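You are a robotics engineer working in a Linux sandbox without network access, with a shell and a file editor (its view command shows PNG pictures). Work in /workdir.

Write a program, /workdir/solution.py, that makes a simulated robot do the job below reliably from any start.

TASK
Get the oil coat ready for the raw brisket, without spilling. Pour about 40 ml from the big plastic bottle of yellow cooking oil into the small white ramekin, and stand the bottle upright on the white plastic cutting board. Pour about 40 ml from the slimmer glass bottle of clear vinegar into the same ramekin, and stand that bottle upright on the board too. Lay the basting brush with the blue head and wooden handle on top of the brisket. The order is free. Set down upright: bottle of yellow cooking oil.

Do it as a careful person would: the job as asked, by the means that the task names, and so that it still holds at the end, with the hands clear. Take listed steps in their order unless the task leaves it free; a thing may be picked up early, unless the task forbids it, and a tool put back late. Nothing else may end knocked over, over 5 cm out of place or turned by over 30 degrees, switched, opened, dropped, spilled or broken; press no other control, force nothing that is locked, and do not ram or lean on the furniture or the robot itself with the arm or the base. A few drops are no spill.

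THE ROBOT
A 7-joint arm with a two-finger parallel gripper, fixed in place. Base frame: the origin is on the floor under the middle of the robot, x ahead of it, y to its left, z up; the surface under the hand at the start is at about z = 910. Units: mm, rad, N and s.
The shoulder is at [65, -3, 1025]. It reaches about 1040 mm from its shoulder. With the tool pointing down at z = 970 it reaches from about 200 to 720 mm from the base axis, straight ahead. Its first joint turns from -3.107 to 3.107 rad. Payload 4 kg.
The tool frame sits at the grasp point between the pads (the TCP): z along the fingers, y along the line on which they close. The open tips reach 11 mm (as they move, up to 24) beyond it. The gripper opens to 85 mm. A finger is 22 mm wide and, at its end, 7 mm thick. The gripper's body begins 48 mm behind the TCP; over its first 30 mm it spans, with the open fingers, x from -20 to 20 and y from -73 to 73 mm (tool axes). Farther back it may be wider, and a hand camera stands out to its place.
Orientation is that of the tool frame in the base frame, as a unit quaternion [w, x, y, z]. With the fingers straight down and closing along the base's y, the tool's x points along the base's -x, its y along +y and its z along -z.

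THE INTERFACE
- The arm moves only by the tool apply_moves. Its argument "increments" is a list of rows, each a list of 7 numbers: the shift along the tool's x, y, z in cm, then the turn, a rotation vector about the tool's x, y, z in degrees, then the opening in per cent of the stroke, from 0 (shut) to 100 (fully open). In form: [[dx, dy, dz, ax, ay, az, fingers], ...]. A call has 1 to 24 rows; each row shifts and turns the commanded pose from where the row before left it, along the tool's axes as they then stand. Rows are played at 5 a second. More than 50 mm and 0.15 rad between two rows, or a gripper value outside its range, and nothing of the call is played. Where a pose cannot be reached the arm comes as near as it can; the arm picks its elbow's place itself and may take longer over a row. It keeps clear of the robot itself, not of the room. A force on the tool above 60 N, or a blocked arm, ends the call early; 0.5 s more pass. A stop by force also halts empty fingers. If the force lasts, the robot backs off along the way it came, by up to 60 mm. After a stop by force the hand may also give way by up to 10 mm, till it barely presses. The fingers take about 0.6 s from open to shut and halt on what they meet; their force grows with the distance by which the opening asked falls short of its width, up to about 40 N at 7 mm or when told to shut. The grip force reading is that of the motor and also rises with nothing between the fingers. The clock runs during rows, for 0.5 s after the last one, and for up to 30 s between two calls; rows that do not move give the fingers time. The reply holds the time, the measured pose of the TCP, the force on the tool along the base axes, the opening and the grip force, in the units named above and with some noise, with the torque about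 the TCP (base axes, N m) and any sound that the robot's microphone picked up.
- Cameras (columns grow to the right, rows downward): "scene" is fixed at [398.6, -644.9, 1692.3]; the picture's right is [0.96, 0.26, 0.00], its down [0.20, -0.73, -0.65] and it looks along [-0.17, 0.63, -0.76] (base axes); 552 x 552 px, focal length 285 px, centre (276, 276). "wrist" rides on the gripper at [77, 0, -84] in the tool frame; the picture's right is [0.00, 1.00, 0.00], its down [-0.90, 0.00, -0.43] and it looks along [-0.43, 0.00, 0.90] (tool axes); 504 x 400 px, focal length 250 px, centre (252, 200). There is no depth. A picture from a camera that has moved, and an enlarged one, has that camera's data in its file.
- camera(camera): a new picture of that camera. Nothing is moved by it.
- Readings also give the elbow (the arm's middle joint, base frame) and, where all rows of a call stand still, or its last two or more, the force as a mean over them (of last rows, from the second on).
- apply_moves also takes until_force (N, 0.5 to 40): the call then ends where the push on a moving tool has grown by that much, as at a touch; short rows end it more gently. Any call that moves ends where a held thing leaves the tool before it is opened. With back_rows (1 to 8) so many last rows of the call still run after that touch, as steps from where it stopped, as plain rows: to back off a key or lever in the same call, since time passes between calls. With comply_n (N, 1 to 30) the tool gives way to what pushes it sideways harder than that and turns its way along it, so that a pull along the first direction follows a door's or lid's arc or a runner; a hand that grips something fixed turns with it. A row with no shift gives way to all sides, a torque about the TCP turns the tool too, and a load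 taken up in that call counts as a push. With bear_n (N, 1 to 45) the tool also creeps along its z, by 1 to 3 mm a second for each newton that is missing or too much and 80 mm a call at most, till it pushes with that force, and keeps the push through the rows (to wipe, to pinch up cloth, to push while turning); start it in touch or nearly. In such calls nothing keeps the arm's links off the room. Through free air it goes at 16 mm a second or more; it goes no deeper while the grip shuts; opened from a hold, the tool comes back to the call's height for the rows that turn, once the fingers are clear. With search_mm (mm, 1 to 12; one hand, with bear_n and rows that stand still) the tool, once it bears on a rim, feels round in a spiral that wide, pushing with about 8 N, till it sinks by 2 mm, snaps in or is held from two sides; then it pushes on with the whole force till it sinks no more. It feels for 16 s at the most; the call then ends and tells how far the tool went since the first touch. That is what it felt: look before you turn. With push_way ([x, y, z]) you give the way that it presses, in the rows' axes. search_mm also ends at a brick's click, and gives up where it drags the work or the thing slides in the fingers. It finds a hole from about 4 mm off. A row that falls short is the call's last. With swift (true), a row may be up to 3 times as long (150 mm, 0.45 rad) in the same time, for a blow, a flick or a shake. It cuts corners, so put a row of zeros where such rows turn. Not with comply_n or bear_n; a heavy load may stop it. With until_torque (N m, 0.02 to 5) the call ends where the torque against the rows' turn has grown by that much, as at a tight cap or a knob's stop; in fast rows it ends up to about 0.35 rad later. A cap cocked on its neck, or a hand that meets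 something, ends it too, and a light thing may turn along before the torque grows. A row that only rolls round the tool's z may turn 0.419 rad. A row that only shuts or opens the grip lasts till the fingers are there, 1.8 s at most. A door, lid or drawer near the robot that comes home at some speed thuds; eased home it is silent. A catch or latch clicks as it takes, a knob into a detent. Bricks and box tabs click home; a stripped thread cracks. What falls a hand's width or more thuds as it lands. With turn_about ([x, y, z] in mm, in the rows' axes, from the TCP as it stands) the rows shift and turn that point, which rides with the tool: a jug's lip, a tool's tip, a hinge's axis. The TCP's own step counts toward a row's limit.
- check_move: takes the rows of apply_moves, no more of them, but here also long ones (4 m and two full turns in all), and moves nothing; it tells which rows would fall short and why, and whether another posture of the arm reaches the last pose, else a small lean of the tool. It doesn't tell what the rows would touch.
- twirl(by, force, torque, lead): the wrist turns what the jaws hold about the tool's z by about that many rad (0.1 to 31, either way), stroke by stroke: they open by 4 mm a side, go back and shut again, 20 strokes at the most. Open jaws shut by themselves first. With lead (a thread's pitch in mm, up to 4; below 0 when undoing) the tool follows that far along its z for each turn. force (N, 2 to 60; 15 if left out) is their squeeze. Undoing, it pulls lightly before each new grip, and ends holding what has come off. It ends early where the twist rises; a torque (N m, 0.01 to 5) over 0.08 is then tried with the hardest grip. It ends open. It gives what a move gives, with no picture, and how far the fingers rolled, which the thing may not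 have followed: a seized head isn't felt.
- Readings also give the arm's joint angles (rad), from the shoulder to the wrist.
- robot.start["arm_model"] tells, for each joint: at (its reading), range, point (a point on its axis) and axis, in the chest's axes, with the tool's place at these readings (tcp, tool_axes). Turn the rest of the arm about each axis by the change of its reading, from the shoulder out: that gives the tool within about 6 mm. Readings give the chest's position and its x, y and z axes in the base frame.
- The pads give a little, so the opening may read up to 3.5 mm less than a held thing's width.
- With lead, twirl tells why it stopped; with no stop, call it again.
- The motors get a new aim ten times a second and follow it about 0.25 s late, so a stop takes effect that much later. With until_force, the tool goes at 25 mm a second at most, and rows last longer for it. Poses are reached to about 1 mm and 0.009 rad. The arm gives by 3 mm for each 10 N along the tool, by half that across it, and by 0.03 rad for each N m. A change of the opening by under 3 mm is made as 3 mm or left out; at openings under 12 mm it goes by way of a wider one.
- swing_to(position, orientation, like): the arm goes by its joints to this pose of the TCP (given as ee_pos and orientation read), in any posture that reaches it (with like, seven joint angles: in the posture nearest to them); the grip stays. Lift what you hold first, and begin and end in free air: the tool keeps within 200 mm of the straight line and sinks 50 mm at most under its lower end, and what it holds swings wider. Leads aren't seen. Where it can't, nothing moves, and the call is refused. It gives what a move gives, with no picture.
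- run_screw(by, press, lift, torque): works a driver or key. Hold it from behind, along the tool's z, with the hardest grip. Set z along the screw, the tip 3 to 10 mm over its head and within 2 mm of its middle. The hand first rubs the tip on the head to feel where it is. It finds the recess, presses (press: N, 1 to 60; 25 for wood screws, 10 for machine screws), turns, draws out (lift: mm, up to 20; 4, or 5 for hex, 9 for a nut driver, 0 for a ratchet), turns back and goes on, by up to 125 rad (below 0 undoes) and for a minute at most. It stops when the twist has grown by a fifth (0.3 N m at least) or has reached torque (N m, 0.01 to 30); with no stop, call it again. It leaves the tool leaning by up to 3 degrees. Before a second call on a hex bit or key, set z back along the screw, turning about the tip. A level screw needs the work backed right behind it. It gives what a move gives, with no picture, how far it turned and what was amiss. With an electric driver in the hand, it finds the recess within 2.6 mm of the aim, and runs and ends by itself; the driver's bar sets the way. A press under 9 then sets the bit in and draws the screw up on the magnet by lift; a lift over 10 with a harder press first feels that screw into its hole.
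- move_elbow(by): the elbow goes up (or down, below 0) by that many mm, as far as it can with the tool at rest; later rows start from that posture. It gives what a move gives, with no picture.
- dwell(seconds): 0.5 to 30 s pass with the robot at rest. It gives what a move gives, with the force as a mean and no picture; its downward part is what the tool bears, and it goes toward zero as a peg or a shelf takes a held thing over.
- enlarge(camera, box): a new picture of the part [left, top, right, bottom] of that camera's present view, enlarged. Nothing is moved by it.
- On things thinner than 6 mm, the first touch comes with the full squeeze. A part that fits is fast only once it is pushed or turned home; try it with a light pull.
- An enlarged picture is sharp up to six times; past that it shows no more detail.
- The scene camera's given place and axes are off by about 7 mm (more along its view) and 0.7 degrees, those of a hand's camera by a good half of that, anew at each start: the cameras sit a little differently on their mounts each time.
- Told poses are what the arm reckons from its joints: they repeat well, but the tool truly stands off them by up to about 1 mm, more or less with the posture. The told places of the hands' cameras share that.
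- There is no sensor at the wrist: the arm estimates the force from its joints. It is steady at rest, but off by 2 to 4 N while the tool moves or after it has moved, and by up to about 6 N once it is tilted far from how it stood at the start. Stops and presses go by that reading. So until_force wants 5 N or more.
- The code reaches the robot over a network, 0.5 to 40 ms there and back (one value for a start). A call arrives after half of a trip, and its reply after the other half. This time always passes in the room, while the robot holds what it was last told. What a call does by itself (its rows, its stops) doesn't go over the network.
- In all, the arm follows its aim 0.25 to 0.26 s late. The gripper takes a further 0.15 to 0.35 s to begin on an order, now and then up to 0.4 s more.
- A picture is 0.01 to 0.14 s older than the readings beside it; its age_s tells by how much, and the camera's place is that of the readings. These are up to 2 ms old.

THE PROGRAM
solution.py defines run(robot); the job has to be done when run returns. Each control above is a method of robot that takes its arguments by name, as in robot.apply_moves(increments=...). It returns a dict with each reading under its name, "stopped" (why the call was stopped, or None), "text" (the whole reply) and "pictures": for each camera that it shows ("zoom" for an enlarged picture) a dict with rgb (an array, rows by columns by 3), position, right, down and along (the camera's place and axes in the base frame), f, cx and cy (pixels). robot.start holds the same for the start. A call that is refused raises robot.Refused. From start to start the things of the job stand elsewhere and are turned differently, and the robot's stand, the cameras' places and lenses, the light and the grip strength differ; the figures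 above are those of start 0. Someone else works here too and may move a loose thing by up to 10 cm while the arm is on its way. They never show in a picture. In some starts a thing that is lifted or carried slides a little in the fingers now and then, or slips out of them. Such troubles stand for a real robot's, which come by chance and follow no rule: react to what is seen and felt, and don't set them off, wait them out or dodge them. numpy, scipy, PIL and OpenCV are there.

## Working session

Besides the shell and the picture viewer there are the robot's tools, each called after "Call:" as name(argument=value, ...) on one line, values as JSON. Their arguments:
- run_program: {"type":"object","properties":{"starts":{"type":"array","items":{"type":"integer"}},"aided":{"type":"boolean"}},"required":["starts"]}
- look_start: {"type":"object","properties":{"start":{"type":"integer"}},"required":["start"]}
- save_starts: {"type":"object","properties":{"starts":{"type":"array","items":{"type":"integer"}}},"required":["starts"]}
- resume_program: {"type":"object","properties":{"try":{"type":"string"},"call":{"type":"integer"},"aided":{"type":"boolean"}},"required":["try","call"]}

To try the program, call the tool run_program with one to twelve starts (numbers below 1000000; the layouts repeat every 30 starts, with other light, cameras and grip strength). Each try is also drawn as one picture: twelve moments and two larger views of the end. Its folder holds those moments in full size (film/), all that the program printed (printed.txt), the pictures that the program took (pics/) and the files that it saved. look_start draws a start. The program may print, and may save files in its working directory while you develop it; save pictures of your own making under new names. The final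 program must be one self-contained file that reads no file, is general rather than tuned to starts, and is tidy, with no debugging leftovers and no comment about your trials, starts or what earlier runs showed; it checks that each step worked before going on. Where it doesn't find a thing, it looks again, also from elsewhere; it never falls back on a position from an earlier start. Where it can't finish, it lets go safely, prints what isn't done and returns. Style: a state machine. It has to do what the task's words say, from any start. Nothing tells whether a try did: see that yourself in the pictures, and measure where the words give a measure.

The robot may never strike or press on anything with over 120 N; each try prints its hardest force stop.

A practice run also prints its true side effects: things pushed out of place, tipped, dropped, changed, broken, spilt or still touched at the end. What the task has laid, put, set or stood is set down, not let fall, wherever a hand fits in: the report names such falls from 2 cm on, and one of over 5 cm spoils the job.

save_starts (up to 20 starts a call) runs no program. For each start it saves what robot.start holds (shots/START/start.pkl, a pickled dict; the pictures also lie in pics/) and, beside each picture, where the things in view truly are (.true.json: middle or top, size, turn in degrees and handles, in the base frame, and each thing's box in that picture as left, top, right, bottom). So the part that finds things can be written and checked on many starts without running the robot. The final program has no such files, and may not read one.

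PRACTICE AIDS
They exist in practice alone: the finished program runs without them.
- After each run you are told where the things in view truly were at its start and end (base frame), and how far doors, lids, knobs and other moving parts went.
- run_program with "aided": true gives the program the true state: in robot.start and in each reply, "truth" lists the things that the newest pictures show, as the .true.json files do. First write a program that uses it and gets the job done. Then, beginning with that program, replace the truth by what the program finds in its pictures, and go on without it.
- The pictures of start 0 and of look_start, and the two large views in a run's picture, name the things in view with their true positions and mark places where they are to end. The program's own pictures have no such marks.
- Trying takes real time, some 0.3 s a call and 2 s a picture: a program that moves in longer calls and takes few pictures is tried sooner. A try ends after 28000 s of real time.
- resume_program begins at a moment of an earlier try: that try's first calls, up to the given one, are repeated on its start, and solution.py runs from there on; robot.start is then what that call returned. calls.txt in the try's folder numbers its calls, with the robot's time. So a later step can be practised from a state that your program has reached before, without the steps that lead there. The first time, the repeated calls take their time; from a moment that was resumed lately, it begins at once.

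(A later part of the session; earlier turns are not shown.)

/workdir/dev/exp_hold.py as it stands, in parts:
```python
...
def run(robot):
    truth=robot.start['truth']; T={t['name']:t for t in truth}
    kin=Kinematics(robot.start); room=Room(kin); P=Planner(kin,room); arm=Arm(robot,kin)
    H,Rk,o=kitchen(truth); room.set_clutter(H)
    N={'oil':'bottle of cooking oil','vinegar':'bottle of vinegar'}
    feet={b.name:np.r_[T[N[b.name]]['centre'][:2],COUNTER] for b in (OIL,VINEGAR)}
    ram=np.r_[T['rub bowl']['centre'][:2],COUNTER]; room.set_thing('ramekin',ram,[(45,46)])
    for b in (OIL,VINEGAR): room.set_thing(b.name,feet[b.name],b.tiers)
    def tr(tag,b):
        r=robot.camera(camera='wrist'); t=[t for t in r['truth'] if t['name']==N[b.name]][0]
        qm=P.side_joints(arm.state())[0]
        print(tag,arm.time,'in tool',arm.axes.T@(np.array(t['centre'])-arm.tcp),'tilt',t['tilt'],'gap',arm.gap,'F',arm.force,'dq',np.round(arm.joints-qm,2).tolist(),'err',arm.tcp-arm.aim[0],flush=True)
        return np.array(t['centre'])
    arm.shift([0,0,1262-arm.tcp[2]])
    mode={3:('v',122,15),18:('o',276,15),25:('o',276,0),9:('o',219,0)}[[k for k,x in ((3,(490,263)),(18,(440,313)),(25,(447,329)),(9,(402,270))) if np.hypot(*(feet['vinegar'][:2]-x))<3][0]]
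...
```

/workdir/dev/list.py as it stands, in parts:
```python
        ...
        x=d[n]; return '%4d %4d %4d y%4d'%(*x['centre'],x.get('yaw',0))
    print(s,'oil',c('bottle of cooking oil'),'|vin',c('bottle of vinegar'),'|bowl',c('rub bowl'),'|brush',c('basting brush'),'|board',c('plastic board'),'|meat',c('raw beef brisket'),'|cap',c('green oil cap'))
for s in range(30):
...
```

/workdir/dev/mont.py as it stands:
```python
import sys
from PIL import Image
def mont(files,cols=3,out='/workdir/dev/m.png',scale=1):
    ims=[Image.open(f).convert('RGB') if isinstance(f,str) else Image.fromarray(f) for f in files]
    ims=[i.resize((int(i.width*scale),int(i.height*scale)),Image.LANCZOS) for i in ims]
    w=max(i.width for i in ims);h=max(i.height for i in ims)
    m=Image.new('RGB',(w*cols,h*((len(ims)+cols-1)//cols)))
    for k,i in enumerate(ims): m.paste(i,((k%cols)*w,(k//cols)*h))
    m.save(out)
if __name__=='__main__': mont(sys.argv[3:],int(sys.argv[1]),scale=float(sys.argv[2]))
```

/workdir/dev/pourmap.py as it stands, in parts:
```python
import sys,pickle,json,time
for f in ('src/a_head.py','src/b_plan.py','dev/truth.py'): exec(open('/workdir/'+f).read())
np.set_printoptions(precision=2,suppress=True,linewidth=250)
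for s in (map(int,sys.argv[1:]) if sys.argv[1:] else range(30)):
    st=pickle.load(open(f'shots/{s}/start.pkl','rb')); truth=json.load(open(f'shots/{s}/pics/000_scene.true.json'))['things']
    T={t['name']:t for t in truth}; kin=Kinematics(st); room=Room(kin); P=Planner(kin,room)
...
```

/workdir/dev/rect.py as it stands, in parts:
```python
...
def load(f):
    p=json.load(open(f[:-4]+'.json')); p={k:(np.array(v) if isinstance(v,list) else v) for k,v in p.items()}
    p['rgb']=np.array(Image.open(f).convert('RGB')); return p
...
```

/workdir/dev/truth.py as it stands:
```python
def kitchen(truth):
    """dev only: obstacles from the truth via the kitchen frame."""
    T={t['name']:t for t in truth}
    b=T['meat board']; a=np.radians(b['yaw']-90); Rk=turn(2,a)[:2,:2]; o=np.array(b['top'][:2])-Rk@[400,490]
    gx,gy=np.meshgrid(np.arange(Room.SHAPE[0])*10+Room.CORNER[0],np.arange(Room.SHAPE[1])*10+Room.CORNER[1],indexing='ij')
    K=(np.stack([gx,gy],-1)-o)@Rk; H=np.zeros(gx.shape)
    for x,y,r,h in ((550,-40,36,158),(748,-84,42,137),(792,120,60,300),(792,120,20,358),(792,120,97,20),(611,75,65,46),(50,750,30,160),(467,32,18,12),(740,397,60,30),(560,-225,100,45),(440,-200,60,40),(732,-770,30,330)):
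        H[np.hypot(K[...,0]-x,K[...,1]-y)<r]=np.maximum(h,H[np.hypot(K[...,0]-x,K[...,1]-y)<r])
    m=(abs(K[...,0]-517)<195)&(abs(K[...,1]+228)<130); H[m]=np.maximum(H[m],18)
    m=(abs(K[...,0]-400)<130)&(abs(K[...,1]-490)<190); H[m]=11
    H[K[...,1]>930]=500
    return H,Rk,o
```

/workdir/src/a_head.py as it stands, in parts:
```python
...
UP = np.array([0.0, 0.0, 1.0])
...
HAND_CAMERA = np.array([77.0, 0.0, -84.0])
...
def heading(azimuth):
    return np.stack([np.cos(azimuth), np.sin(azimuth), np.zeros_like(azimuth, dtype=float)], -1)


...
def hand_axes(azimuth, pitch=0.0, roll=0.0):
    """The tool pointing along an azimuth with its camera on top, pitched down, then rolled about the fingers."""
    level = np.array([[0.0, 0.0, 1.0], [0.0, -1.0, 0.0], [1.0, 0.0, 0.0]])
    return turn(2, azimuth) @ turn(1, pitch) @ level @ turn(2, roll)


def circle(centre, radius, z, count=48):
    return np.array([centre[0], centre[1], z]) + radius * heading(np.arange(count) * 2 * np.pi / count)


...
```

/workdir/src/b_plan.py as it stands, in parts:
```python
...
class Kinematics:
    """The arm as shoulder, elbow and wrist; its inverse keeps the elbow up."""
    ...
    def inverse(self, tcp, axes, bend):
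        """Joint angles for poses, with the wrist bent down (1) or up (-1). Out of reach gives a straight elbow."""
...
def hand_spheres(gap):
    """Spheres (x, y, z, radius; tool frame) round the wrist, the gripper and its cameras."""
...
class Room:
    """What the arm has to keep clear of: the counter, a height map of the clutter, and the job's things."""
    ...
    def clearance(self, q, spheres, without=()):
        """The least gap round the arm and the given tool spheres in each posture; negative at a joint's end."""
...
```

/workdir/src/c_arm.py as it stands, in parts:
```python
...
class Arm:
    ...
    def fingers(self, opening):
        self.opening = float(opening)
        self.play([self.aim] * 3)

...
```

```bash
cd /workdir; for s in 25 9 3; do echo == $s; grep -v '^   ' runs/014_start$s/printed.txt | cut -c1-170 | head -40; done;  python3 dev/mont.py 4 0.9 $(ls runs/014_start25/pics/*.png | tail -20 | head -8) $(ls runs/014_start9/pics/*.png | tail -20 | head -8)
```

```text
== 25
swing 11.8 [-0.01, 0.0, -0.02, -0.0, 0.0, 0.0, 0.01]
swing 14.5 [-0.02, 0.0, -0.03, 0.0, 0.01, 0.01, 0.01]
standoff 14.5 in tool [-133.4   -0.    95.1] tilt 0 gap 85.2 F [ 4.1 -6.5 -0.4] dq [-0.02, 0.0, -0.03, 0.0, 0.01, 0.01, 0.01] err [-0.6 -0.4  0.2]
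at 16.9 in tool [-133.1   -0.4   -0.1] tilt 0 gap 85.2 F [ 2.1 -9.3  0.1] dq [-0.06, 0.0, -0.08, -0.0, 0.03, 0.04, 0.01] err [-0.3  0.   0.1]
shut 19.0 in tool [-134.4    0.2    0.3] tilt 0 gap 32.8 F [ 2.8 -8.1  1.3] dq [-0.06, -0.0, -0.08, -0.0, 0.03, 0.04, -0.0] err [-0.2 -0.3  1.4]
lift 20.4 in tool [-134.3   -0.1    0.5] tilt 0 gap 32.8 F [ 4.4 -7.1 -2.9] dq [-0.06, 0.0, -0.08, -0.01, 0.03, 0.04, -0.0] err [ 0.1 -0.5  0.3]
1.0471975511965976 1 124.0
ready 25.9 in tool [-132.5   10.5  -26.3] tilt 61 gap 30.0 F [ 4.9 -8.8 -2.8] dq [0.11, -0.01, 0.14, 0.0, 0.0, -0.06, 0.0] err [-0.5  0.2  0.8]
dry 28.3 in tool [-132.7   10.4  -25.9] tilt 86 gap 30.0 F [ 4.5 -7.2 -5.5] dq [0.09, -0.0, 0.13, -0.0, 0.01, -0.08, -0.0] err [ 0.5 -0.3  0.2]
91.0 29.2 [ 4.1 -9.1 -4. ]
92.0 31.9 [ 3.4 -9.1 -3.6]
93.0 34.7 [ 5.1 -7.7 -3.4]
94.0 37.5 [ 5.1 -5.9 -4.3]
95.0 40.3 [ 3.7 -5.3 -5.7]
96.0 43.1 [ 5.5 -6.4 -6.3]
97.0 45.9 [ 6.5 -5.8 -6.9]
98.0 49.7 [ 5.3 -5.  -4.4]
99.0 52.5 [ 5.  -7.9 -5.5]
100.0 55.2 [ 3.7 -8.7 -4.3]
100.5 65.5 [ 3.8 -8.6 -3.9]
pour 70.2 in tool [-132.4   10.1  -26.9] tilt 96 gap 30.0 F [ 3.8 -8.6 -3.8] dq [0.11, 0.0, 0.15, -0.0, 0.01, -0.1, 0.01] err [ 0.4 -0.2  0.4]
back
fwd
end 78.6 in tool [-132.2    9.8  -26.6] tilt 90 gap 30.0 F [ 3.3 -6.8 -4. ] dq [0.1, 0.0, 0.14, -0.0, 0.0, -0.09, 0.0] err [0.5 0.  0.2]
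== 9
swing 13.6 [-0.01, -0.0, -0.0, 0.0, 0.0, 0.0, -0.0]
swing 15.8 [-0.01, -0.0, -0.02, 0.0, 0.01, 0.01, -0.0]
standoff 15.8 in tool [-103.8   -0.1   94.9] tilt 0 gap 85.3 F [ 2.9 -1.8  3.6] dq [-0.01, -0.0, -0.02, 0.0, 0.01, 0.01, -0.0] err [-0.1  0.1 -0.2]
True 209.4000000000001
at 21.7 in tool [-66.4   0.7   0. ] tilt 0 gap 85.5 F [ 2.8 -1.1  5.5] dq [-0.06, 0.0, -0.08, -0.0, 0.02, 0.04, -0.01] err [0. 0. 0.]
shut 23.2 in tool [-68.    0.6   1.4] tilt 0 gap 83.2 F [ 1.2 -1.9  4.4] dq [-0.06, -0.0, -0.08, -0.0, 0.02, 0.04, -0.01] err [ 0.1 -0.4  1.6]
lift 24.6 in tool [-67.9   0.5   1.5] tilt 0 gap 83.2 F [ 2.1 -3.5 -1.5] dq [-0.06, -0.0, -0.09, -0.0, 0.03, 0.04, -0.01] err [ 1.1 -0.4  1.5]
1.2217304763960306 1 100.0
ready 29.8 in tool [-72.9   5.2   1.6] tilt 58 gap 81.2 F [ 2.  -0.9  0.5] dq [0.15, -0.0, 0.2, -0.0, 0.01, -0.1, 0.06] err [ 0.7 -0.5  1.3]
dry 31.9 in tool [-72.4   6.6   1.1] tilt 84 gap 81.2 F [ 1.7 -1.8  2. ] dq [0.19, 0.01, 0.26, 0.01, 0.01, -0.16, 0.09] err [ 0.3 -0.3  1.7]
91.0 32.7 [ 2.2 -1.   0.6]
92.0 35.4 [ 1.3 -1.7  0. ]
93.0 38.2 [ 2.5 -2.2 -1.4]
94.0 40.9 [ 2.  -3.4 -0.9]
95.0 43.6 [ 4.3 -1.7 -1.4]
96.0 46.4 [ 3.7 -2.4 -1.8]
97.0 49.1 [ 2.6 -2.2 -1.5]
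98.0 51.9 [ 3.9 -1.3 -0.2]
99.0 54.6 [ 2.  -1.4 -0.2]
100.0 57.3 [ 2.3 -1.1 -0.5]
101.0 60.1 [ 1.4 -0.9 -1. ]
101.5 70.1 [ 1.3 -0.5 -0.5]
pour 74.7 in tool [-72.6   6.5   2.1] tilt 95 gap 81.2 F [ 1.5 -0.4 -0.1] dq [0.22, 0.01, 0.3, 0.01, 0.01, -0.18, 0.11] err [ 0.1 -0.2  1.1]
back
fwd
end 82.9 in tool [-71.7   6.3   1.5] tilt 89 gap 81.2 F [ 2.5 -1.8  0.2] dq [0.22, 0.01, 0.29, 0.01, 0.01, -0.18, 0.1] err [ 0.8 -0.6  1.4]
== 3
swing 10.2 [0.0, 0.0, 0.0, -0.0, -0.0, 0.0, -0.0]
swing 14.8 [0.01, -0.0, 0.01, 0.0, -0.0, 0.01, -0.0]
standoff 14.8 in tool [-6.3  0.1 94.8] tilt 0 gap 85.3 F [ 0.6 -0.6 -4.9] dq [0.01, -0.0, 0.01, 0.0, -0.0, 0.01, -0.0] err [ 0.1 -0.2  0.1]
at 17.1 in tool [-6.   0.4  0.3] tilt 0 gap 85.3 F [-0.7  0.6 -5.2] dq [0.04, 0.0, 0.07, 0.0, -0.02, 0.04, 0.01] err [0.  0.5 0. ]
shut 18.7 in tool [-5.1 -0.5  0.6] tilt 0 gap 65.1 F [-0.7  0.  -5. ] dq [0.04, -0.0, 0.07, 0.0, -0.02, 0.05, 0.01] err [ 0.2 -0.1  0.1]
lift 20.0 in tool [-5.8  0.   0.1] tilt 0 gap 65.1 F [ -1.7  -0.3 -10.6] dq [0.04, -0.0, 0.07, 0.0, -0.02, 0.04, 0.01] err [-0.1  0.1 -0.2]
-1.1344640137963142 -1 100.0
ready 24.7 in tool [-5.5 -0.6  1.3] tilt 52 gap 65.1 F [ -1.5   1.1 -10.9] dq [-0.01, 0.0, -0.01, 0.0, 0.0, -0.0, -0.01] err [-0.3  0.3 -0.1]
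dry 26.7 in tool [-5.3 -0.5  1.1] tilt 74 gap 65.1 F [ -1.6   0.  -10. ] dq [-0.06, 0.0, -0.07, -0.0, 0.01, -0.03, -0.01] err [0.5 1.1 0.2]
75.0 27.5 [ -1.5   0.  -10. ]
76.0 30.2 [ -1.2   0.  -10.7]
77.0 33.0 [ -1.   -0.2 -10.2]
78.0 35.7 [ -1.3  -0.3 -10.3]
79.0 38.5 [ -0.2  -0.8 -10.8]
80.0 41.2 [ -0.1  -0.2 -10.2]
81.0 44.0 [ 0.5 -0.2 -9.7]
82.0 46.7 [ 0.5 -0.3 -9.7]
83.0 49.5 [-0.3 -0.4 -9.9]
84.0 52.2 [ -0.5  -0.2 -10.6]
85.0 55.0 [  0.2   0.2 -10.6]
86.0 57.7 [ -0.6   0.2 -11.3]
86.5 67.8 [  0.2   0.2 -10.1]
pour 72.4 in tool [-4.8 -0.8  0.7] tilt 87 gap 65.1 F [  0.2   0.3 -10. ] dq [-0.08, 0.0, -0.1, 0.0, 0.01, -0.04, -0.03] err [-0.6 -0.1  0.2]
back
fwd
end 80.6 in tool [-5.9 -0.2  0.7] tilt 81 gap 65.1 F [-0.5 -1.2 -9.1] dq [-0.07, 0.0, -0.09, -0.0, 0.01, -0.04, -0.02] err [0.4 0.3 0.3]
```

View /workdir/dev/m.png

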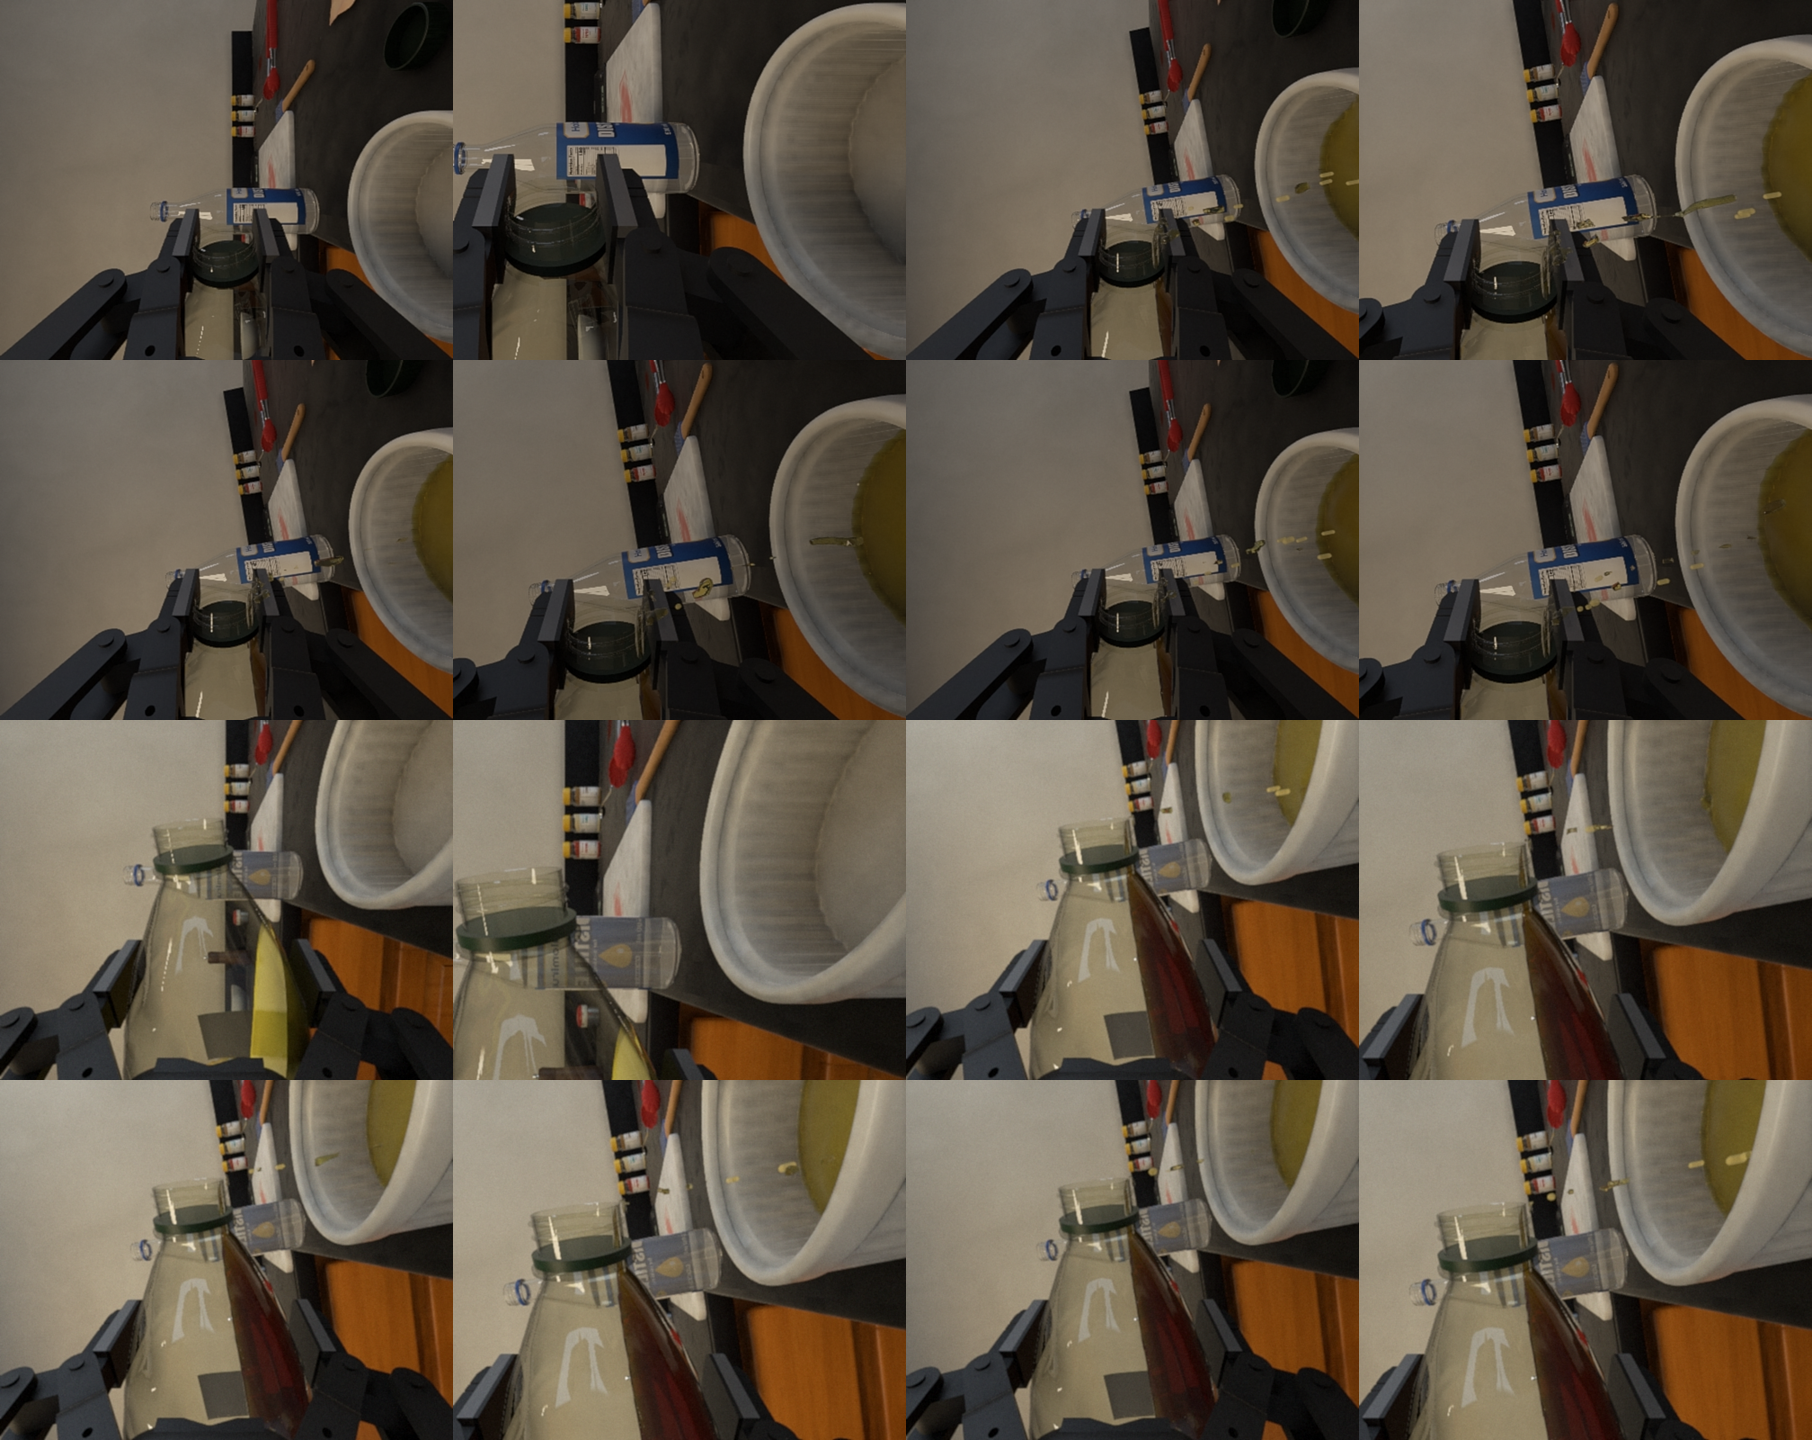

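```bash
cd /workdir; cat > dev/cover.py <<'E'
import sys,pickle,json,time
for f in ('src/a_head.py','src/b_plan.py','dev/truth.py'): exec(open('/workdir/'+f).read())
np.set_printoptions(precision=2,suppress=True,linewidth=250)
st=pickle.load(open('shots/0/start.pkl','rb')); kin=Kinematics(st); room=Room(kin)
CA=np.array([[0,1,0],[-0.9,0,-0.43],[-0.43,0,0.9]]); CA=CA/np.linalg.norm(CA,axis=1)[:,None]
mask=np.ones((400,504),np.uint8)
for sg in (-1,1): cv2.fillPoly(mask,[np.array([(252+sg*x,y) for x,y in ((78,232),(125,232),(190,300),(252,330),(252,400),(110,400),(105,320),(78,280))],np.int32)],0)
mask[380:]=0
def seen(tcp,R,P):
    c=tcp+R@HAND_CAMERA; d=(P-c)@(R@CA.T); uv=d[:,:2]/d[:,2:]*250+[252,200]
    ok=(d[:,2]>0)&(uv>8).all(1)&(uv<[496,392]).all(1); ij=np.clip(uv,0,[503,399]).astype(int)
    return ok&(mask[ij[:,1],ij[:,0]]>0)
names=['ram','oilbase','oilring','vinbase','vinring','brush','board','meat','salt','towel']
PT=[]
for s in range(30):
    truth=json.load(open(f'shots/{s}/pics/000_scene.true.json'))['things']; T={t['name']:t for t in truth}; H,Rk,o=kitchen(truth)
    f=lambda n,h:np.r_[T[n]['centre'][:2],910+h]; k=lambda x,y,h:np.r_[Rk@[x,y]+o,910+h]
    PT.append([f('rub bowl',46),f('bottle of cooking oil',30),f('bottle of cooking oil',275),f('bottle of vinegar',80),f('bottle of vinegar',217),f('basting brush',8) if 'basting brush' in T else k(550,300,8),k(400,490,11),k(535,-221,45),k(550,-40,158),k(792,120,150)])
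PT=np.array(PT)
def arc(r,z,pitch,roll,azs):
    out=[]
    for az in np.radians(azs):
        tcp=np.r_[kin.shoulder[:2]+r*heading(az)[:2],z]; R=hand_axes(az,np.radians(pitch),np.radians(roll))
        q=kin.inverse(tcp[None],R[None],1); g=room.clearance(q,hand_spheres(85))[0]
        out.append((tcp,R,g,q[0],np.degrees(az)))
    return out
def report(tag,poses):
    print(tag,' '.join(f'{p[4]:.0f}:{p[2]:.0f}' for p in poses),poses[0][3])
    n=sum(seen(p[0],p[1],PT.reshape(-1,3)).reshape(30,-1).astype(int) for p in poses if p[2]>15)
    print('    ',' '.join(f'{a} {n[:,i].min()}/{np.median(n[:,i]):.0f}' for i,a in enumerate(names)))
if __name__=='__main__':
    AZ=[-75,-55,-35,-15,5,25,45,65,85]
    for r,z,p,ro in ((440,1330,65,0),(500,1330,65,0),(330,1340,62,0),(300,1340,60,0),(380,1360,60,0),(380,1400,52,0),(380,1320,75,180),(450,1310,75,180)):
        report((r,z,p,ro),arc(r,z,p,ro,AZ))
    report('both',arc(500,1330,65,0,[-65,-40,-15,10,35,60,85])+arc(320,1350,60,0,[-55,-30,-5,20,45,65]))
E
python3 dev/cover.py
```

```text
(440, 1330, 65, 0) -75:98 -55:98 -35:94 -15:87 5:76 25:63 45:41 65:3 85:-48 [-1.31  0.1   0.    0.91 -0.    1.7   0.  ]
     ram 2/3 oilbase 2/4 oilring 1/2 vinbase 0/2 vinring 0/2 brush 2/4 board 1/3 meat 2/5 salt 2/4 towel 0/2
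(500, 1330, 65, 0) -75:99 -55:99 -35:99 -15:99 5:99 25:92 45:60 65:17 85:-38 [-1.31  0.27  0.    0.69 -0.    1.74  0.  ]
     ram 2/3 oilbase 2/2 oilring 1/2 vinbase 2/2 vinring 0/2 brush 3/5 board 2/4 meat 2/5 salt 1/4 towel 0/3
(330, 1340, 62, 0) -75:-5 -55:-5 -35:7 -15:26 5:42 25:45 45:33 65:2 85:-47 [-1.31 -0.18  0.    1.16  0.    1.67  0.  ]
     ram 0/3 oilbase 3/4 oilring 1/3 vinbase 1/4 vinring 0/3 brush 2/4 board 1/3 meat 0/3 salt 1/3 towel 0/0
(300, 1340, 60, 0) -75:-24 -55:-25 -35:-6 -15:19 5:38 25:44 45:33 65:2 85:-47 [-1.31 -0.27  0.    1.24 -0.    1.65  0.  ]
     ram 0/3 oilbase 3/4 oilring 1/3 vinbase 2/4 vinring 0/3 brush 2/4 board 1/3 meat 0/3 salt 1/3 towel 0/0
(380, 1360, 60, 0) -75:31 -55:31 -35:35 -15:41 5:50 25:50 45:34 65:2 85:-46 [-1.31 -0.07  0.    1.02 -0.    1.67  0.  ]
     ram 2/3 oilbase 2/4 oilring 1/3 vinbase 0/3 vinring 0/3 brush 2/4 board 1/3 meat 2/6 salt 2/5 towel 0/2
(380, 1400, 52, 0) -75:13 -55:13 -35:20 -15:33 5:44 25:46 45:32 65:1 85:-48 [-1.31 -0.12  0.    1.   -0.    1.6   0.  ]
     ram 1/3 oilbase 1/3 oilring 1/3 vinbase 1/2 vinring 0/2 brush 2/4 board 1/3 meat 0/4 salt 1/4 towel 2/4
(380, 1320, 75, 180) -75:-55 -55:-55 -35:-55 -15:-55 5:-55 25:-55 45:-55 65:-55 85:-55 [-1.31  0.09  0.    0.89  0.    1.9  -3.14]Traceback (most recent call last):
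  File "/workdir/dev/cover.py", line 34, in <module>
    report((r,z,p,ro),arc(r,z,p,ro,AZ))
    ~~~~~~^^^^^^^^^^^^^^^^^^^^^^^^^^^^^
  File "/workdir/dev/cover.py", line 30, in report
    print('    ',' '.join(f'{a} {n[:,i].min()}/{np.median(n[:,i]):.0f}' for i,a in enumerate(names)))
                 ~~~~~~~~^^^^^^^^^^^^^^^^^^^^^^^^^^^^^^^^^^^^^^^^^^^^^^^^^^^^^^^^^^^^^^^^^^^^^^^^^^^
  File "/workdir/dev/cover.py", line 30, in <genexpr>
    print('    ',' '.join(f'{a} {n[:,i].min()}/{np.median(n[:,i]):.0f}' for i,a in enumerate(names)))
                                 ~^^^^^
TypeError: 'int' object is not subscriptable
```

```bash
cd /workdir; cat > dev/cover2.py <<'E'
__name__='x'; exec(open('dev/cover.py').read())
def arc(r,z,pitch,off,azs):
    out=[]
    for az in np.radians(azs):
        tcp=np.r_[kin.shoulder[:2]+r*heading(az)[:2],z]; R=hand_axes(az+np.radians(off),np.radians(pitch),0.)
        q=kin.inverse(tcp[None],R[None],1); g=room.clearance(q,hand_spheres(85))[0]
        out.append((tcp,R,g,q[0],np.degrees(az)))
    return out
AZ=[-75,-55,-35,-15,5,25,45,65,85]
for a in ((380,1370,55,80),(380,1390,50,80),(330,1380,55,60),(330,1380,55,80),(420,1370,55,80),(360,1350,62,90),(380,1370,55,-80),(330,1380,55,-60),(330,1380,55,-90)):
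    report(a,arc(*a,AZ))
for a in ((360,1370,55,70),(340,1380,55,70),(320,1370,58,80)):
  for b in ((480,1340,62,0),(460,1350,60,-30),(440,1350,60,-50),(500,1330,65,-20)):
    report((a,b),arc(*a,[-85,-60,-35,-10,15,40,65])+arc(*b,[50,28,6,-16,-38,-60]))
E
python3 dev/cover2.py
```

```text
(380, 1370, 55, 80) -75:-122 -55:-122 -35:-122 -15:-122 5:-122 25:-122 45:-122 65:-122 85:-122 [-1.77  0.37  0.    0.48 -0.82  2.3   1.3 ]Traceback (most recent call last):
  File "/workdir/dev/cover2.py", line 11, in <module>
    report(a,arc(*a,AZ))
    ~~~~~~^^^^^^^^^^^^^^
  File "<string>", line 30, in report
  File "<string>", line 30, in <genexpr>
TypeError: 'int' object is not subscriptable
```

```bash
cd /workdir; cat > dev/cover2.py <<'E'
__name__='x'; exec(open('dev/cover.py').read())
import itertools
def arc(r,z,pitch,off,azs):
    out=[]
    for az in np.radians(azs):
        tcp=np.r_[kin.shoulder[:2]+r*heading(az)[:2],z]; R=hand_axes(az+np.radians(off),np.radians(pitch),0.)
        q=kin.inverse(tcp[None],R[None],1); g=room.clearance(q,hand_spheres(85))[0]
        out.append((tcp,R,g,q[0],np.degrees(az)))
    return out
rng=np.random.default_rng(0)
rho=np.sqrt(rng.uniform(200**2,800**2,600)); az=np.radians(rng.uniform(-80,100,600)); h=rng.choice([0,46,160,230],600)
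G=np.c_[60+rho*np.cos(az),rho*np.sin(az),910+h]
ALL=np.vstack([PT.reshape(-1,3),G]); w=np.r_[np.ones(300),0.4*np.ones(600)]
pool=[]
for r,z,p,off in itertools.product((220,260,300,340,380,420,460,500),(1300,1330,1360,1390),(45,50,55,60,65,70),(-80,-60,-40,-20,0,20,40,60,80)):
    for azs in ([-75,-50,-25,0,25,50,75],[-62,-37,-12,13,38,63],[-70,-48,-26,-4,18,40]):
        ps=arc(r,z,p,off,azs)
        ok=[q for q in ps if q[2]>18]
        if len(ok)>=len(ps)-1: pool.append(((r,z,p,off,azs),sum(seen(q[0],q[1],ALL).astype(int) for q in ok)))
print(len(pool))
N=np.array([n for _,n in pool]); val=np.array([0,0.15,0.7,0.9,1,1.04,1.07]+[1.08]*20)
best=[]
for i in range(len(pool)):
    sc=(val[N[i]+N]*w).sum(1); j=sc.argmax(); best.append((sc[j],i,j))
for sc,i,j in sorted(best)[::-1][:8:2]:
    report((round(sc),pool[i][0],pool[j][0]),arc(*pool[i][0])+arc(*pool[j][0]))
E
python3 dev/cover2.py
```

```text
1158
(570, (340, 1390, 50, 40, [-75, -50, -25, 0, 25, 50, 75]), (340, 1390, 45, 40, [-75, -50, -25, 0, 25, 50, 75])) -75:40 -50:33 -25:32 0:36 25:44 50:45 75:37 -75:35 -50:23 -25:18 0:23 25:36 50:49 75:42 [-1.91 -0.07  0.    1.02 -0.71  1.88  0.97]
     ram 4/8 oilbase 5/8 oilring 4/6 vinbase 6/8 vinring 5/6 brush 6/7 board 6/8 meat 2/6 salt 3/6 towel 4/8
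(570, (340, 1390, 55, 40, [-75, -50, -25, 0, 25, 50, 75]), (340, 1390, 45, 40, [-75, -50, -25, 0, 25, 50, 75])) -75:22 -50:22 -25:22 0:22 25:22 50:22 75:22 -75:35 -50:23 -25:18 0:23 25:36 50:49 75:42 [-1.82 -0.02  0.    0.91 -0.61  1.94  0.89]
     ram 5/10 oilbase 5/8 oilring 4/6 vinbase 6/8 vinring 5/6 brush 6/8 board 6/8 meat 2/6 salt 3/6 towel 4/6
(569, (380, 1390, 55, 40, [-75, -50, -25, 0, 25, 50, 75]), (340, 1390, 45, 40, [-75, -50, -25, 0, 25, 50, 75])) -75:34 -50:34 -25:34 0:34 25:34 50:34 75:29 -75:35 -50:23 -25:18 0:23 25:36 50:49 75:42 [-1.75  0.06  0.    0.82 -0.58  1.91  0.84]
     ram 5/8 oilbase 5/8 oilring 4/6 vinbase 6/9 vinring 4/6 brush 6/7 board 6/7 meat 2/6 salt 3/6 towel 4/6
(568, (420, 1390, 50, 40, [-75, -50, -25, 0, 25, 50, 75]), (340, 1390, 50, 40, [-75, -50, -25, 0, 25, 50, 75])) -75:75 -50:75 -25:75 0:75 25:75 50:63 75:34 -75:40 -50:33 -25:32 0:36 25:44 50:45 75:37 [-1.75  0.1   0.    0.85 -0.65  1.8   0.86]
     ram 4/8 oilbase 6/8 oilring 4/6 vinbase 7/8 vinring 4/6 brush 6/7 board 6/7 meat 2/7 salt 4/6 towel 4/7
```

```bash
cd /workdir; ls runs/010_start0/pics runs/009_start0/pics | grep png | tr '\n' ' '; python3 dev/mont.py 4 0.9 $(ls runs/009_start0/pics/*wrist.png | tail -2) $(ls runs/010_start0/pics/*wrist.png | head -2) $(ls runs/014_start25/pics/*.png | tail -4) $(ls runs/014_start9/pics/*.png | tail -4)  $(ls runs/014_start3/pics/*.png | tail -4)
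```

```text
099_wrist.png 102_wrist.png 106_wrist.png 108_wrist.png 111_wrist.png 113_wrist.png 116_wrist.png 118_wrist.png 121_wrist.png 125_wrist.png 128_scene.png 133_scene.png 136_scene.png 137_scene.png 140_scene.png 142_scene.png 145_scene.png 146_wrist.png 148_scene.png 151_scene.png 155_scene.png 157_scene.png 160_scene.png 161_wrist.png 163_scene.png 166_scene.png 170_scene.png 172_scene.png 175_scene.png 176_wrist.png 178_scene.png 181_scene.png 182_wrist.png 
```

View /workdir/dev/m.png

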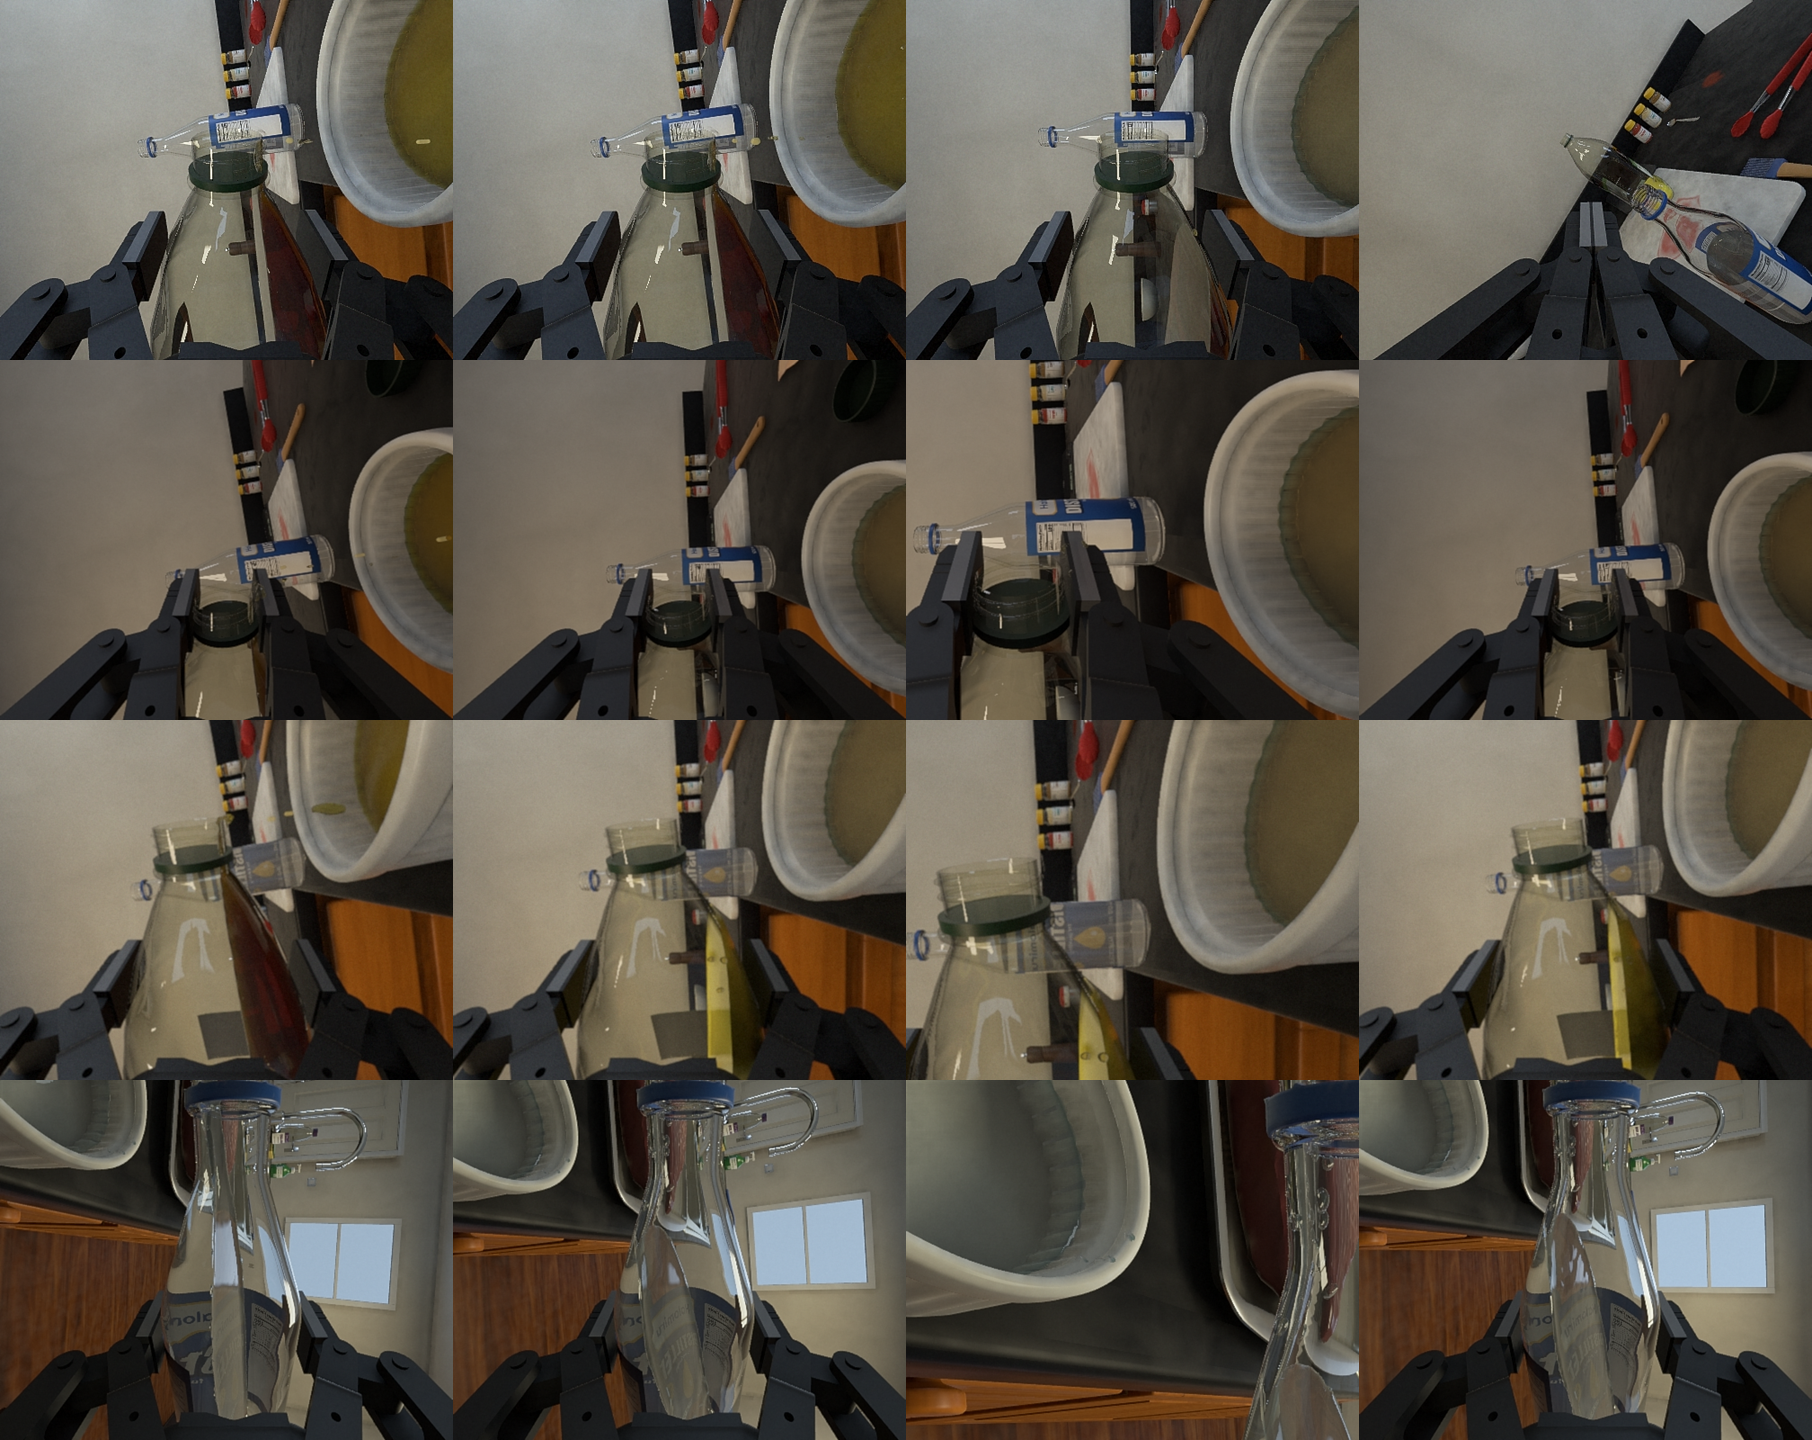

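```bash
cd /workdir; cat > src/d_view.py <<'E'
# ---------------------------------------------------------------- pictures

class View:
    """A picture with its camera. The mount is a correction (shift, rotation vector) in the camera's own axes."""

    def __init__(self, picture, mount=np.zeros(6), balance=np.ones(3)):
        self.picture = picture
        self.rgb = (np.asarray(picture["rgb"]) * balance).astype(np.float32)
        self.size = np.array(self.rgb.shape[1::-1])
        self.f, self.centre = picture["f"], np.array([picture["cx"], picture["cy"]])
        self.valid = np.ones(self.rgb.shape[:2], np.float32)
        self.set_mount(mount)

    def set_mount(self, mount):
        told = np.array([self.picture[key] for key in ("right", "down", "along")], float)
        self.position = self.picture["position"] + mount[:3] @ told
        self.axes = Rotation.from_rotvec(mount[3:]).as_matrix() @ told

    def depth(self, points):
        return (points - self.position) @ self.axes[2]

    def project(self, points):
        local = (points - self.position) @ self.axes.T
        return self.centre + self.f * local[..., :2] / np.maximum(local[..., 2:], 1e-3)

    def rays(self, pixels):
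        flat = (pixels - self.centre) / self.f
        return flat @ self.axes[:2] + self.axes[2]

    def on_plane(self, pixels, z):
        rays = self.rays(pixels)
        return self.position + rays * ((z - self.position[2]) / rays[..., 2:])

    def sample(self, image, pixels):
        """An image's values at a grid of pixels; NaN outside the picture and on the fingers."""
        at = np.clip(pixels - 0.5, -9999, 9999).astype(np.float32)
        values = cv2.remap(image, at, None, cv2.INTER_LINEAR, borderMode=cv2.BORDER_REPLICATE)
        values[cv2.remap(self.valid, at, None, cv2.INTER_LINEAR) < 0.99] = np.nan
        return values


def outline_edges(view, image, points, reach):
    """Where the image drops across the outline of a convex shape: (model points as blends, normals, found pixels)."""
    pixels = view.project(points)
    hull = cv2.convexHull(pixels.astype(np.float32), returnPoints=False)[:, 0]
    ends = np.column_stack([hull, np.roll(hull, -1)])
    sides = pixels[ends[:, 1]] - pixels[ends[:, 0]]
    lengths = np.linalg.norm(sides, axis=1) + 1e-9
    run = np.cumsum(lengths)
    at = (np.arange(160) + 0.5) / 160 * run[-1]
    side = np.searchsorted(run, at)
    share = 1 - (run[side] - at) / lengths[side]
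    blend = np.zeros((len(at), len(points)))
    blend[np.arange(len(at)), ends[side, 0]], blend[np.arange(len(at)), ends[side, 1]] = 1 - share, share
    normals = sides[side, ::-1] * [1, -1] / lengths[side, None]
    scale = view.f / view.depth(blend @ points)
    offsets = np.maximum(reach * scale, 2.5)[:, None] * np.linspace(-1, 1, 41)
    grid = (blend @ pixels)[:, None] + offsets[..., None] * normals[:, None]
    drop = -ndimage.gaussian_filter1d(view.sample(image, grid), 1.5, axis=1, order=1, mode="nearest")
    seen = np.isfinite(drop).all(1)
    drop = np.nan_to_num(drop)
    best = drop.argmax(1)
    height = drop.max(1) * 4 * np.maximum(1, 1 / (offsets[:, 1] - offsets[:, 0]) / 1.5)
    peak = np.maximum(drop - 0.6 * drop.max(1, keepdims=True), 0) * (np.abs(np.arange(41) - best[:, None]) <= 5) + 1e-12
    found = (grid * peak[..., None]).sum(1) / peak.sum(1)[:, None]
    return blend[seen], (normals / scale[:, None])[seen], found[seen], height[seen]


def fit_outline(shape, guess, spread, views, images, reaches, contrast):
    """Moves a convex shape(params) till its outline lies on the images' edges.

    Gives the parameters, and the share of the visible outline along which an edge agrees.
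    """
    params, agree = np.array(guess, float), 0.0
    for reach in reaches:
        edges = [(view, *outline_edges(view, image, shape(params), reach)) for view, image in zip(views, images)
                 if view.depth(shape(params)).min() > 15]
        visible = sum(len(edge[1]) for edge in edges)
        edges = [(view, *(part[height > contrast] for part in parts)) for view, *parts, height in edges]
        if sum(len(edge[1]) for edge in edges) < 20:
            return params, 0.0

        def misses(trial):
            points = shape(trial)
            return np.concatenate([((blend @ view.project(points) - found) * normals).sum(1)
                                   for view, blend, normals, found in edges])

        def cost(trial):
            miss = misses(trial) / (0.1 * reach + 0.2)
            return np.r_[np.sign(miss) * np.sqrt(np.log1p(miss ** 2)), (trial - guess) / spread]

        params = optimize.least_squares(cost, params, x_scale=spread, max_nfev=15).x
        agree = (np.abs(misses(params)) < 0.5 * reach).sum() / visible
    return params, agree
E
cat > dev/vis.py <<'E'
import sys,pickle,json,time,glob,os
from PIL import Image
for f in ('src/a_head.py','src/b_plan.py','src/c_arm.py','src/d_view.py','src/e_find.py','dev/truth.py'):
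    if os.path.exists('/workdir/'+f): exec(compile(open('/workdir/'+f).read(),f,'exec'))
sys.path.insert(0,'/workdir/dev'); from mont import mont
np.set_printoptions(precision=2,suppress=True,linewidth=200)
def load(f):
    p=json.load(open(f[:-4]+'.json')); p={k:(np.array(v) if isinstance(v,list) else v) for k,v in p.items()}
    p['rgb']=np.array(Image.open(f).convert('RGB')); return p
def truth_of(s): return {t['name']:t for t in json.load(open(f'/workdir/shots/{s%30}/pics/000_scene.true.json'))['things']}
def u8(x): return np.clip(np.nan_to_num(x),0,255).astype(np.uint8)
E
cat > dev/t.py <<'E'
exec(open('dev/vis.py').read())
def ramekin_shape(p): return np.vstack([circle(p,r,p[2]+z,72) for r,z in ((44.5,43),(44,45),(42.3,46),(41,1))])
ims=[]
for run,s,n in (('009_start0',0,3),('014_start25',25,3),('014_start9',9,3),('014_start3',3,3),('013_start18',18,3),('013_start9',9,3)):
    fs=sorted(glob.glob(f'runs/{run}/pics/*wrist.png'))
    ram=np.r_[truth_of(s)['rub bowl']['centre'][:2],910]
    fs=[f for f in fs if np.linalg.norm(load(f)['position']-ram)<175]
    for f in [fs[0],fs[len(fs)//2],fs[-4],fs[-1]]:
        v=View(load(f)); img=np.log(v.rgb.min(2)+10)
        p,ag=fit_outline(ramekin_shape,ram,np.array([10,10,3.]),[v],[img],(8,4,2,1.5),0.15)
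        print(f,p-ram,round(ag,2),v.position-ram)
        a0=np.arctan2(*(p-v.position)[1::-1]); A=a0+np.radians(np.arange(-80,80,0.75)); Z=np.arange(50,0,-0.125)
        P=p+37.5*heading(A)[None]+Z[:,None,None]*UP
        im=u8(255*(v.sample(v.rgb,v.project(P))/200)**0.8)
        for z in range(0,50,5): cv2.line(im,(0,(50-z)*8),(10,(50-z)*8),(255,0,0))
        ims.append(im)
mont(ims,8)
E
python3 dev/t.py
```

```text
runs/009_start0/pics/099_wrist.png [-3.22 -4.19 -0.73] 1.0 [-19.8 -84.6  90. ]
runs/009_start0/pics/111_wrist.png [-3.51 -4.6  -0.64] 1.0 [-23.3 -83.2  89.2]
runs/009_start0/pics/113_wrist.png [-3.47 -4.54 -0.63] 1.0 [-23.3 -83.1  89.2]
runs/009_start0/pics/121_wrist.png [-3.48 -4.58 -0.62] 1.0 [-23.3 -83.1  89.2]
runs/014_start25/pics/017_wrist.png [-0.49 -4.26  2.92] 0.88 [   8.5 -102.   123.7]
runs/014_start25/pics/073_wrist.png [-0.56 -4.38  2.85] 1.0 [   7.3 -101.4  109.9]
runs/014_start25/pics/079_wrist.png [-0.56 -4.36  2.84] 1.0 [   7.3 -101.4  109.9]
runs/014_start25/pics/092_wrist.png [-0.47 -4.26  2.98] 1.0 [   8.1 -101.8  117.5]
runs/014_start9/pics/018_wrist.png [-2.56  4.74  6.36] 1.0 [-35.5 -79.8 101.2]
runs/014_start9/pics/076_wrist.png [-1.18  2.48  7.46] 0.94 [-37.1 -79.4  85.4]
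runs/014_start9/pics/083_wrist.png [0. 0. 0.] 0.0 [-37.1 -79.3  85.4]
runs/014_start9/pics/095_wrist.png [-2.03  3.71  6.83] 1.0 [-35.7 -80.1  93.5]
runs/014_start3/pics/017_wrist.png [-2.34 -5.57  3.53] 0.88 [-76.1  53.1 143.2]
runs/014_start3/pics/079_wrist.png [-2.29 -4.7   4.05] 0.88 [-76.6  57.5 126.1]
runs/014_start3/pics/085_wrist.png [-2.55 -4.15  4.43] 0.92 [-76.6  57.5 126.1]
runs/014_start3/pics/098_wrist.png [-2.26 -5.11  3.81] 0.86 [-75.3  55.3 134.4]
runs/013_start18/pics/038_wrist.png [-4.64  3.04  5.46] 0.88 [-79.9  53.5 141.1]
runs/013_start18/pics/080_wrist.png [-5.32  5.03  6.09] 1.0 [-77.5  52.4 108.5]
runs/013_start18/pics/093_wrist.png [-5.23  4.84  6.01] 0.95 [-77.5  52.4 108.5]
runs/013_start18/pics/102_wrist.png [-4.79  3.46  5.55] 0.93 [-79.4  53.1 132.3]
runs/013_start9/pics/066_wrist.png [-1.17 -3.5  -2.27] 1.0 [-25.6  82.  151.6]
runs/013_start9/pics/115_wrist.png [-1.79 -4.07 -1.85] 0.98 [-24.6  85.6 132.4]
runs/013_start9/pics/131_wrist.png [-1.8  -4.08 -1.91] 0.99 [-24.6  85.6 132.3]
runs/013_start9/pics/140_wrist.png [-1.42 -3.78 -2.28] 0.99 [-25.5  83.3 138.3]
```

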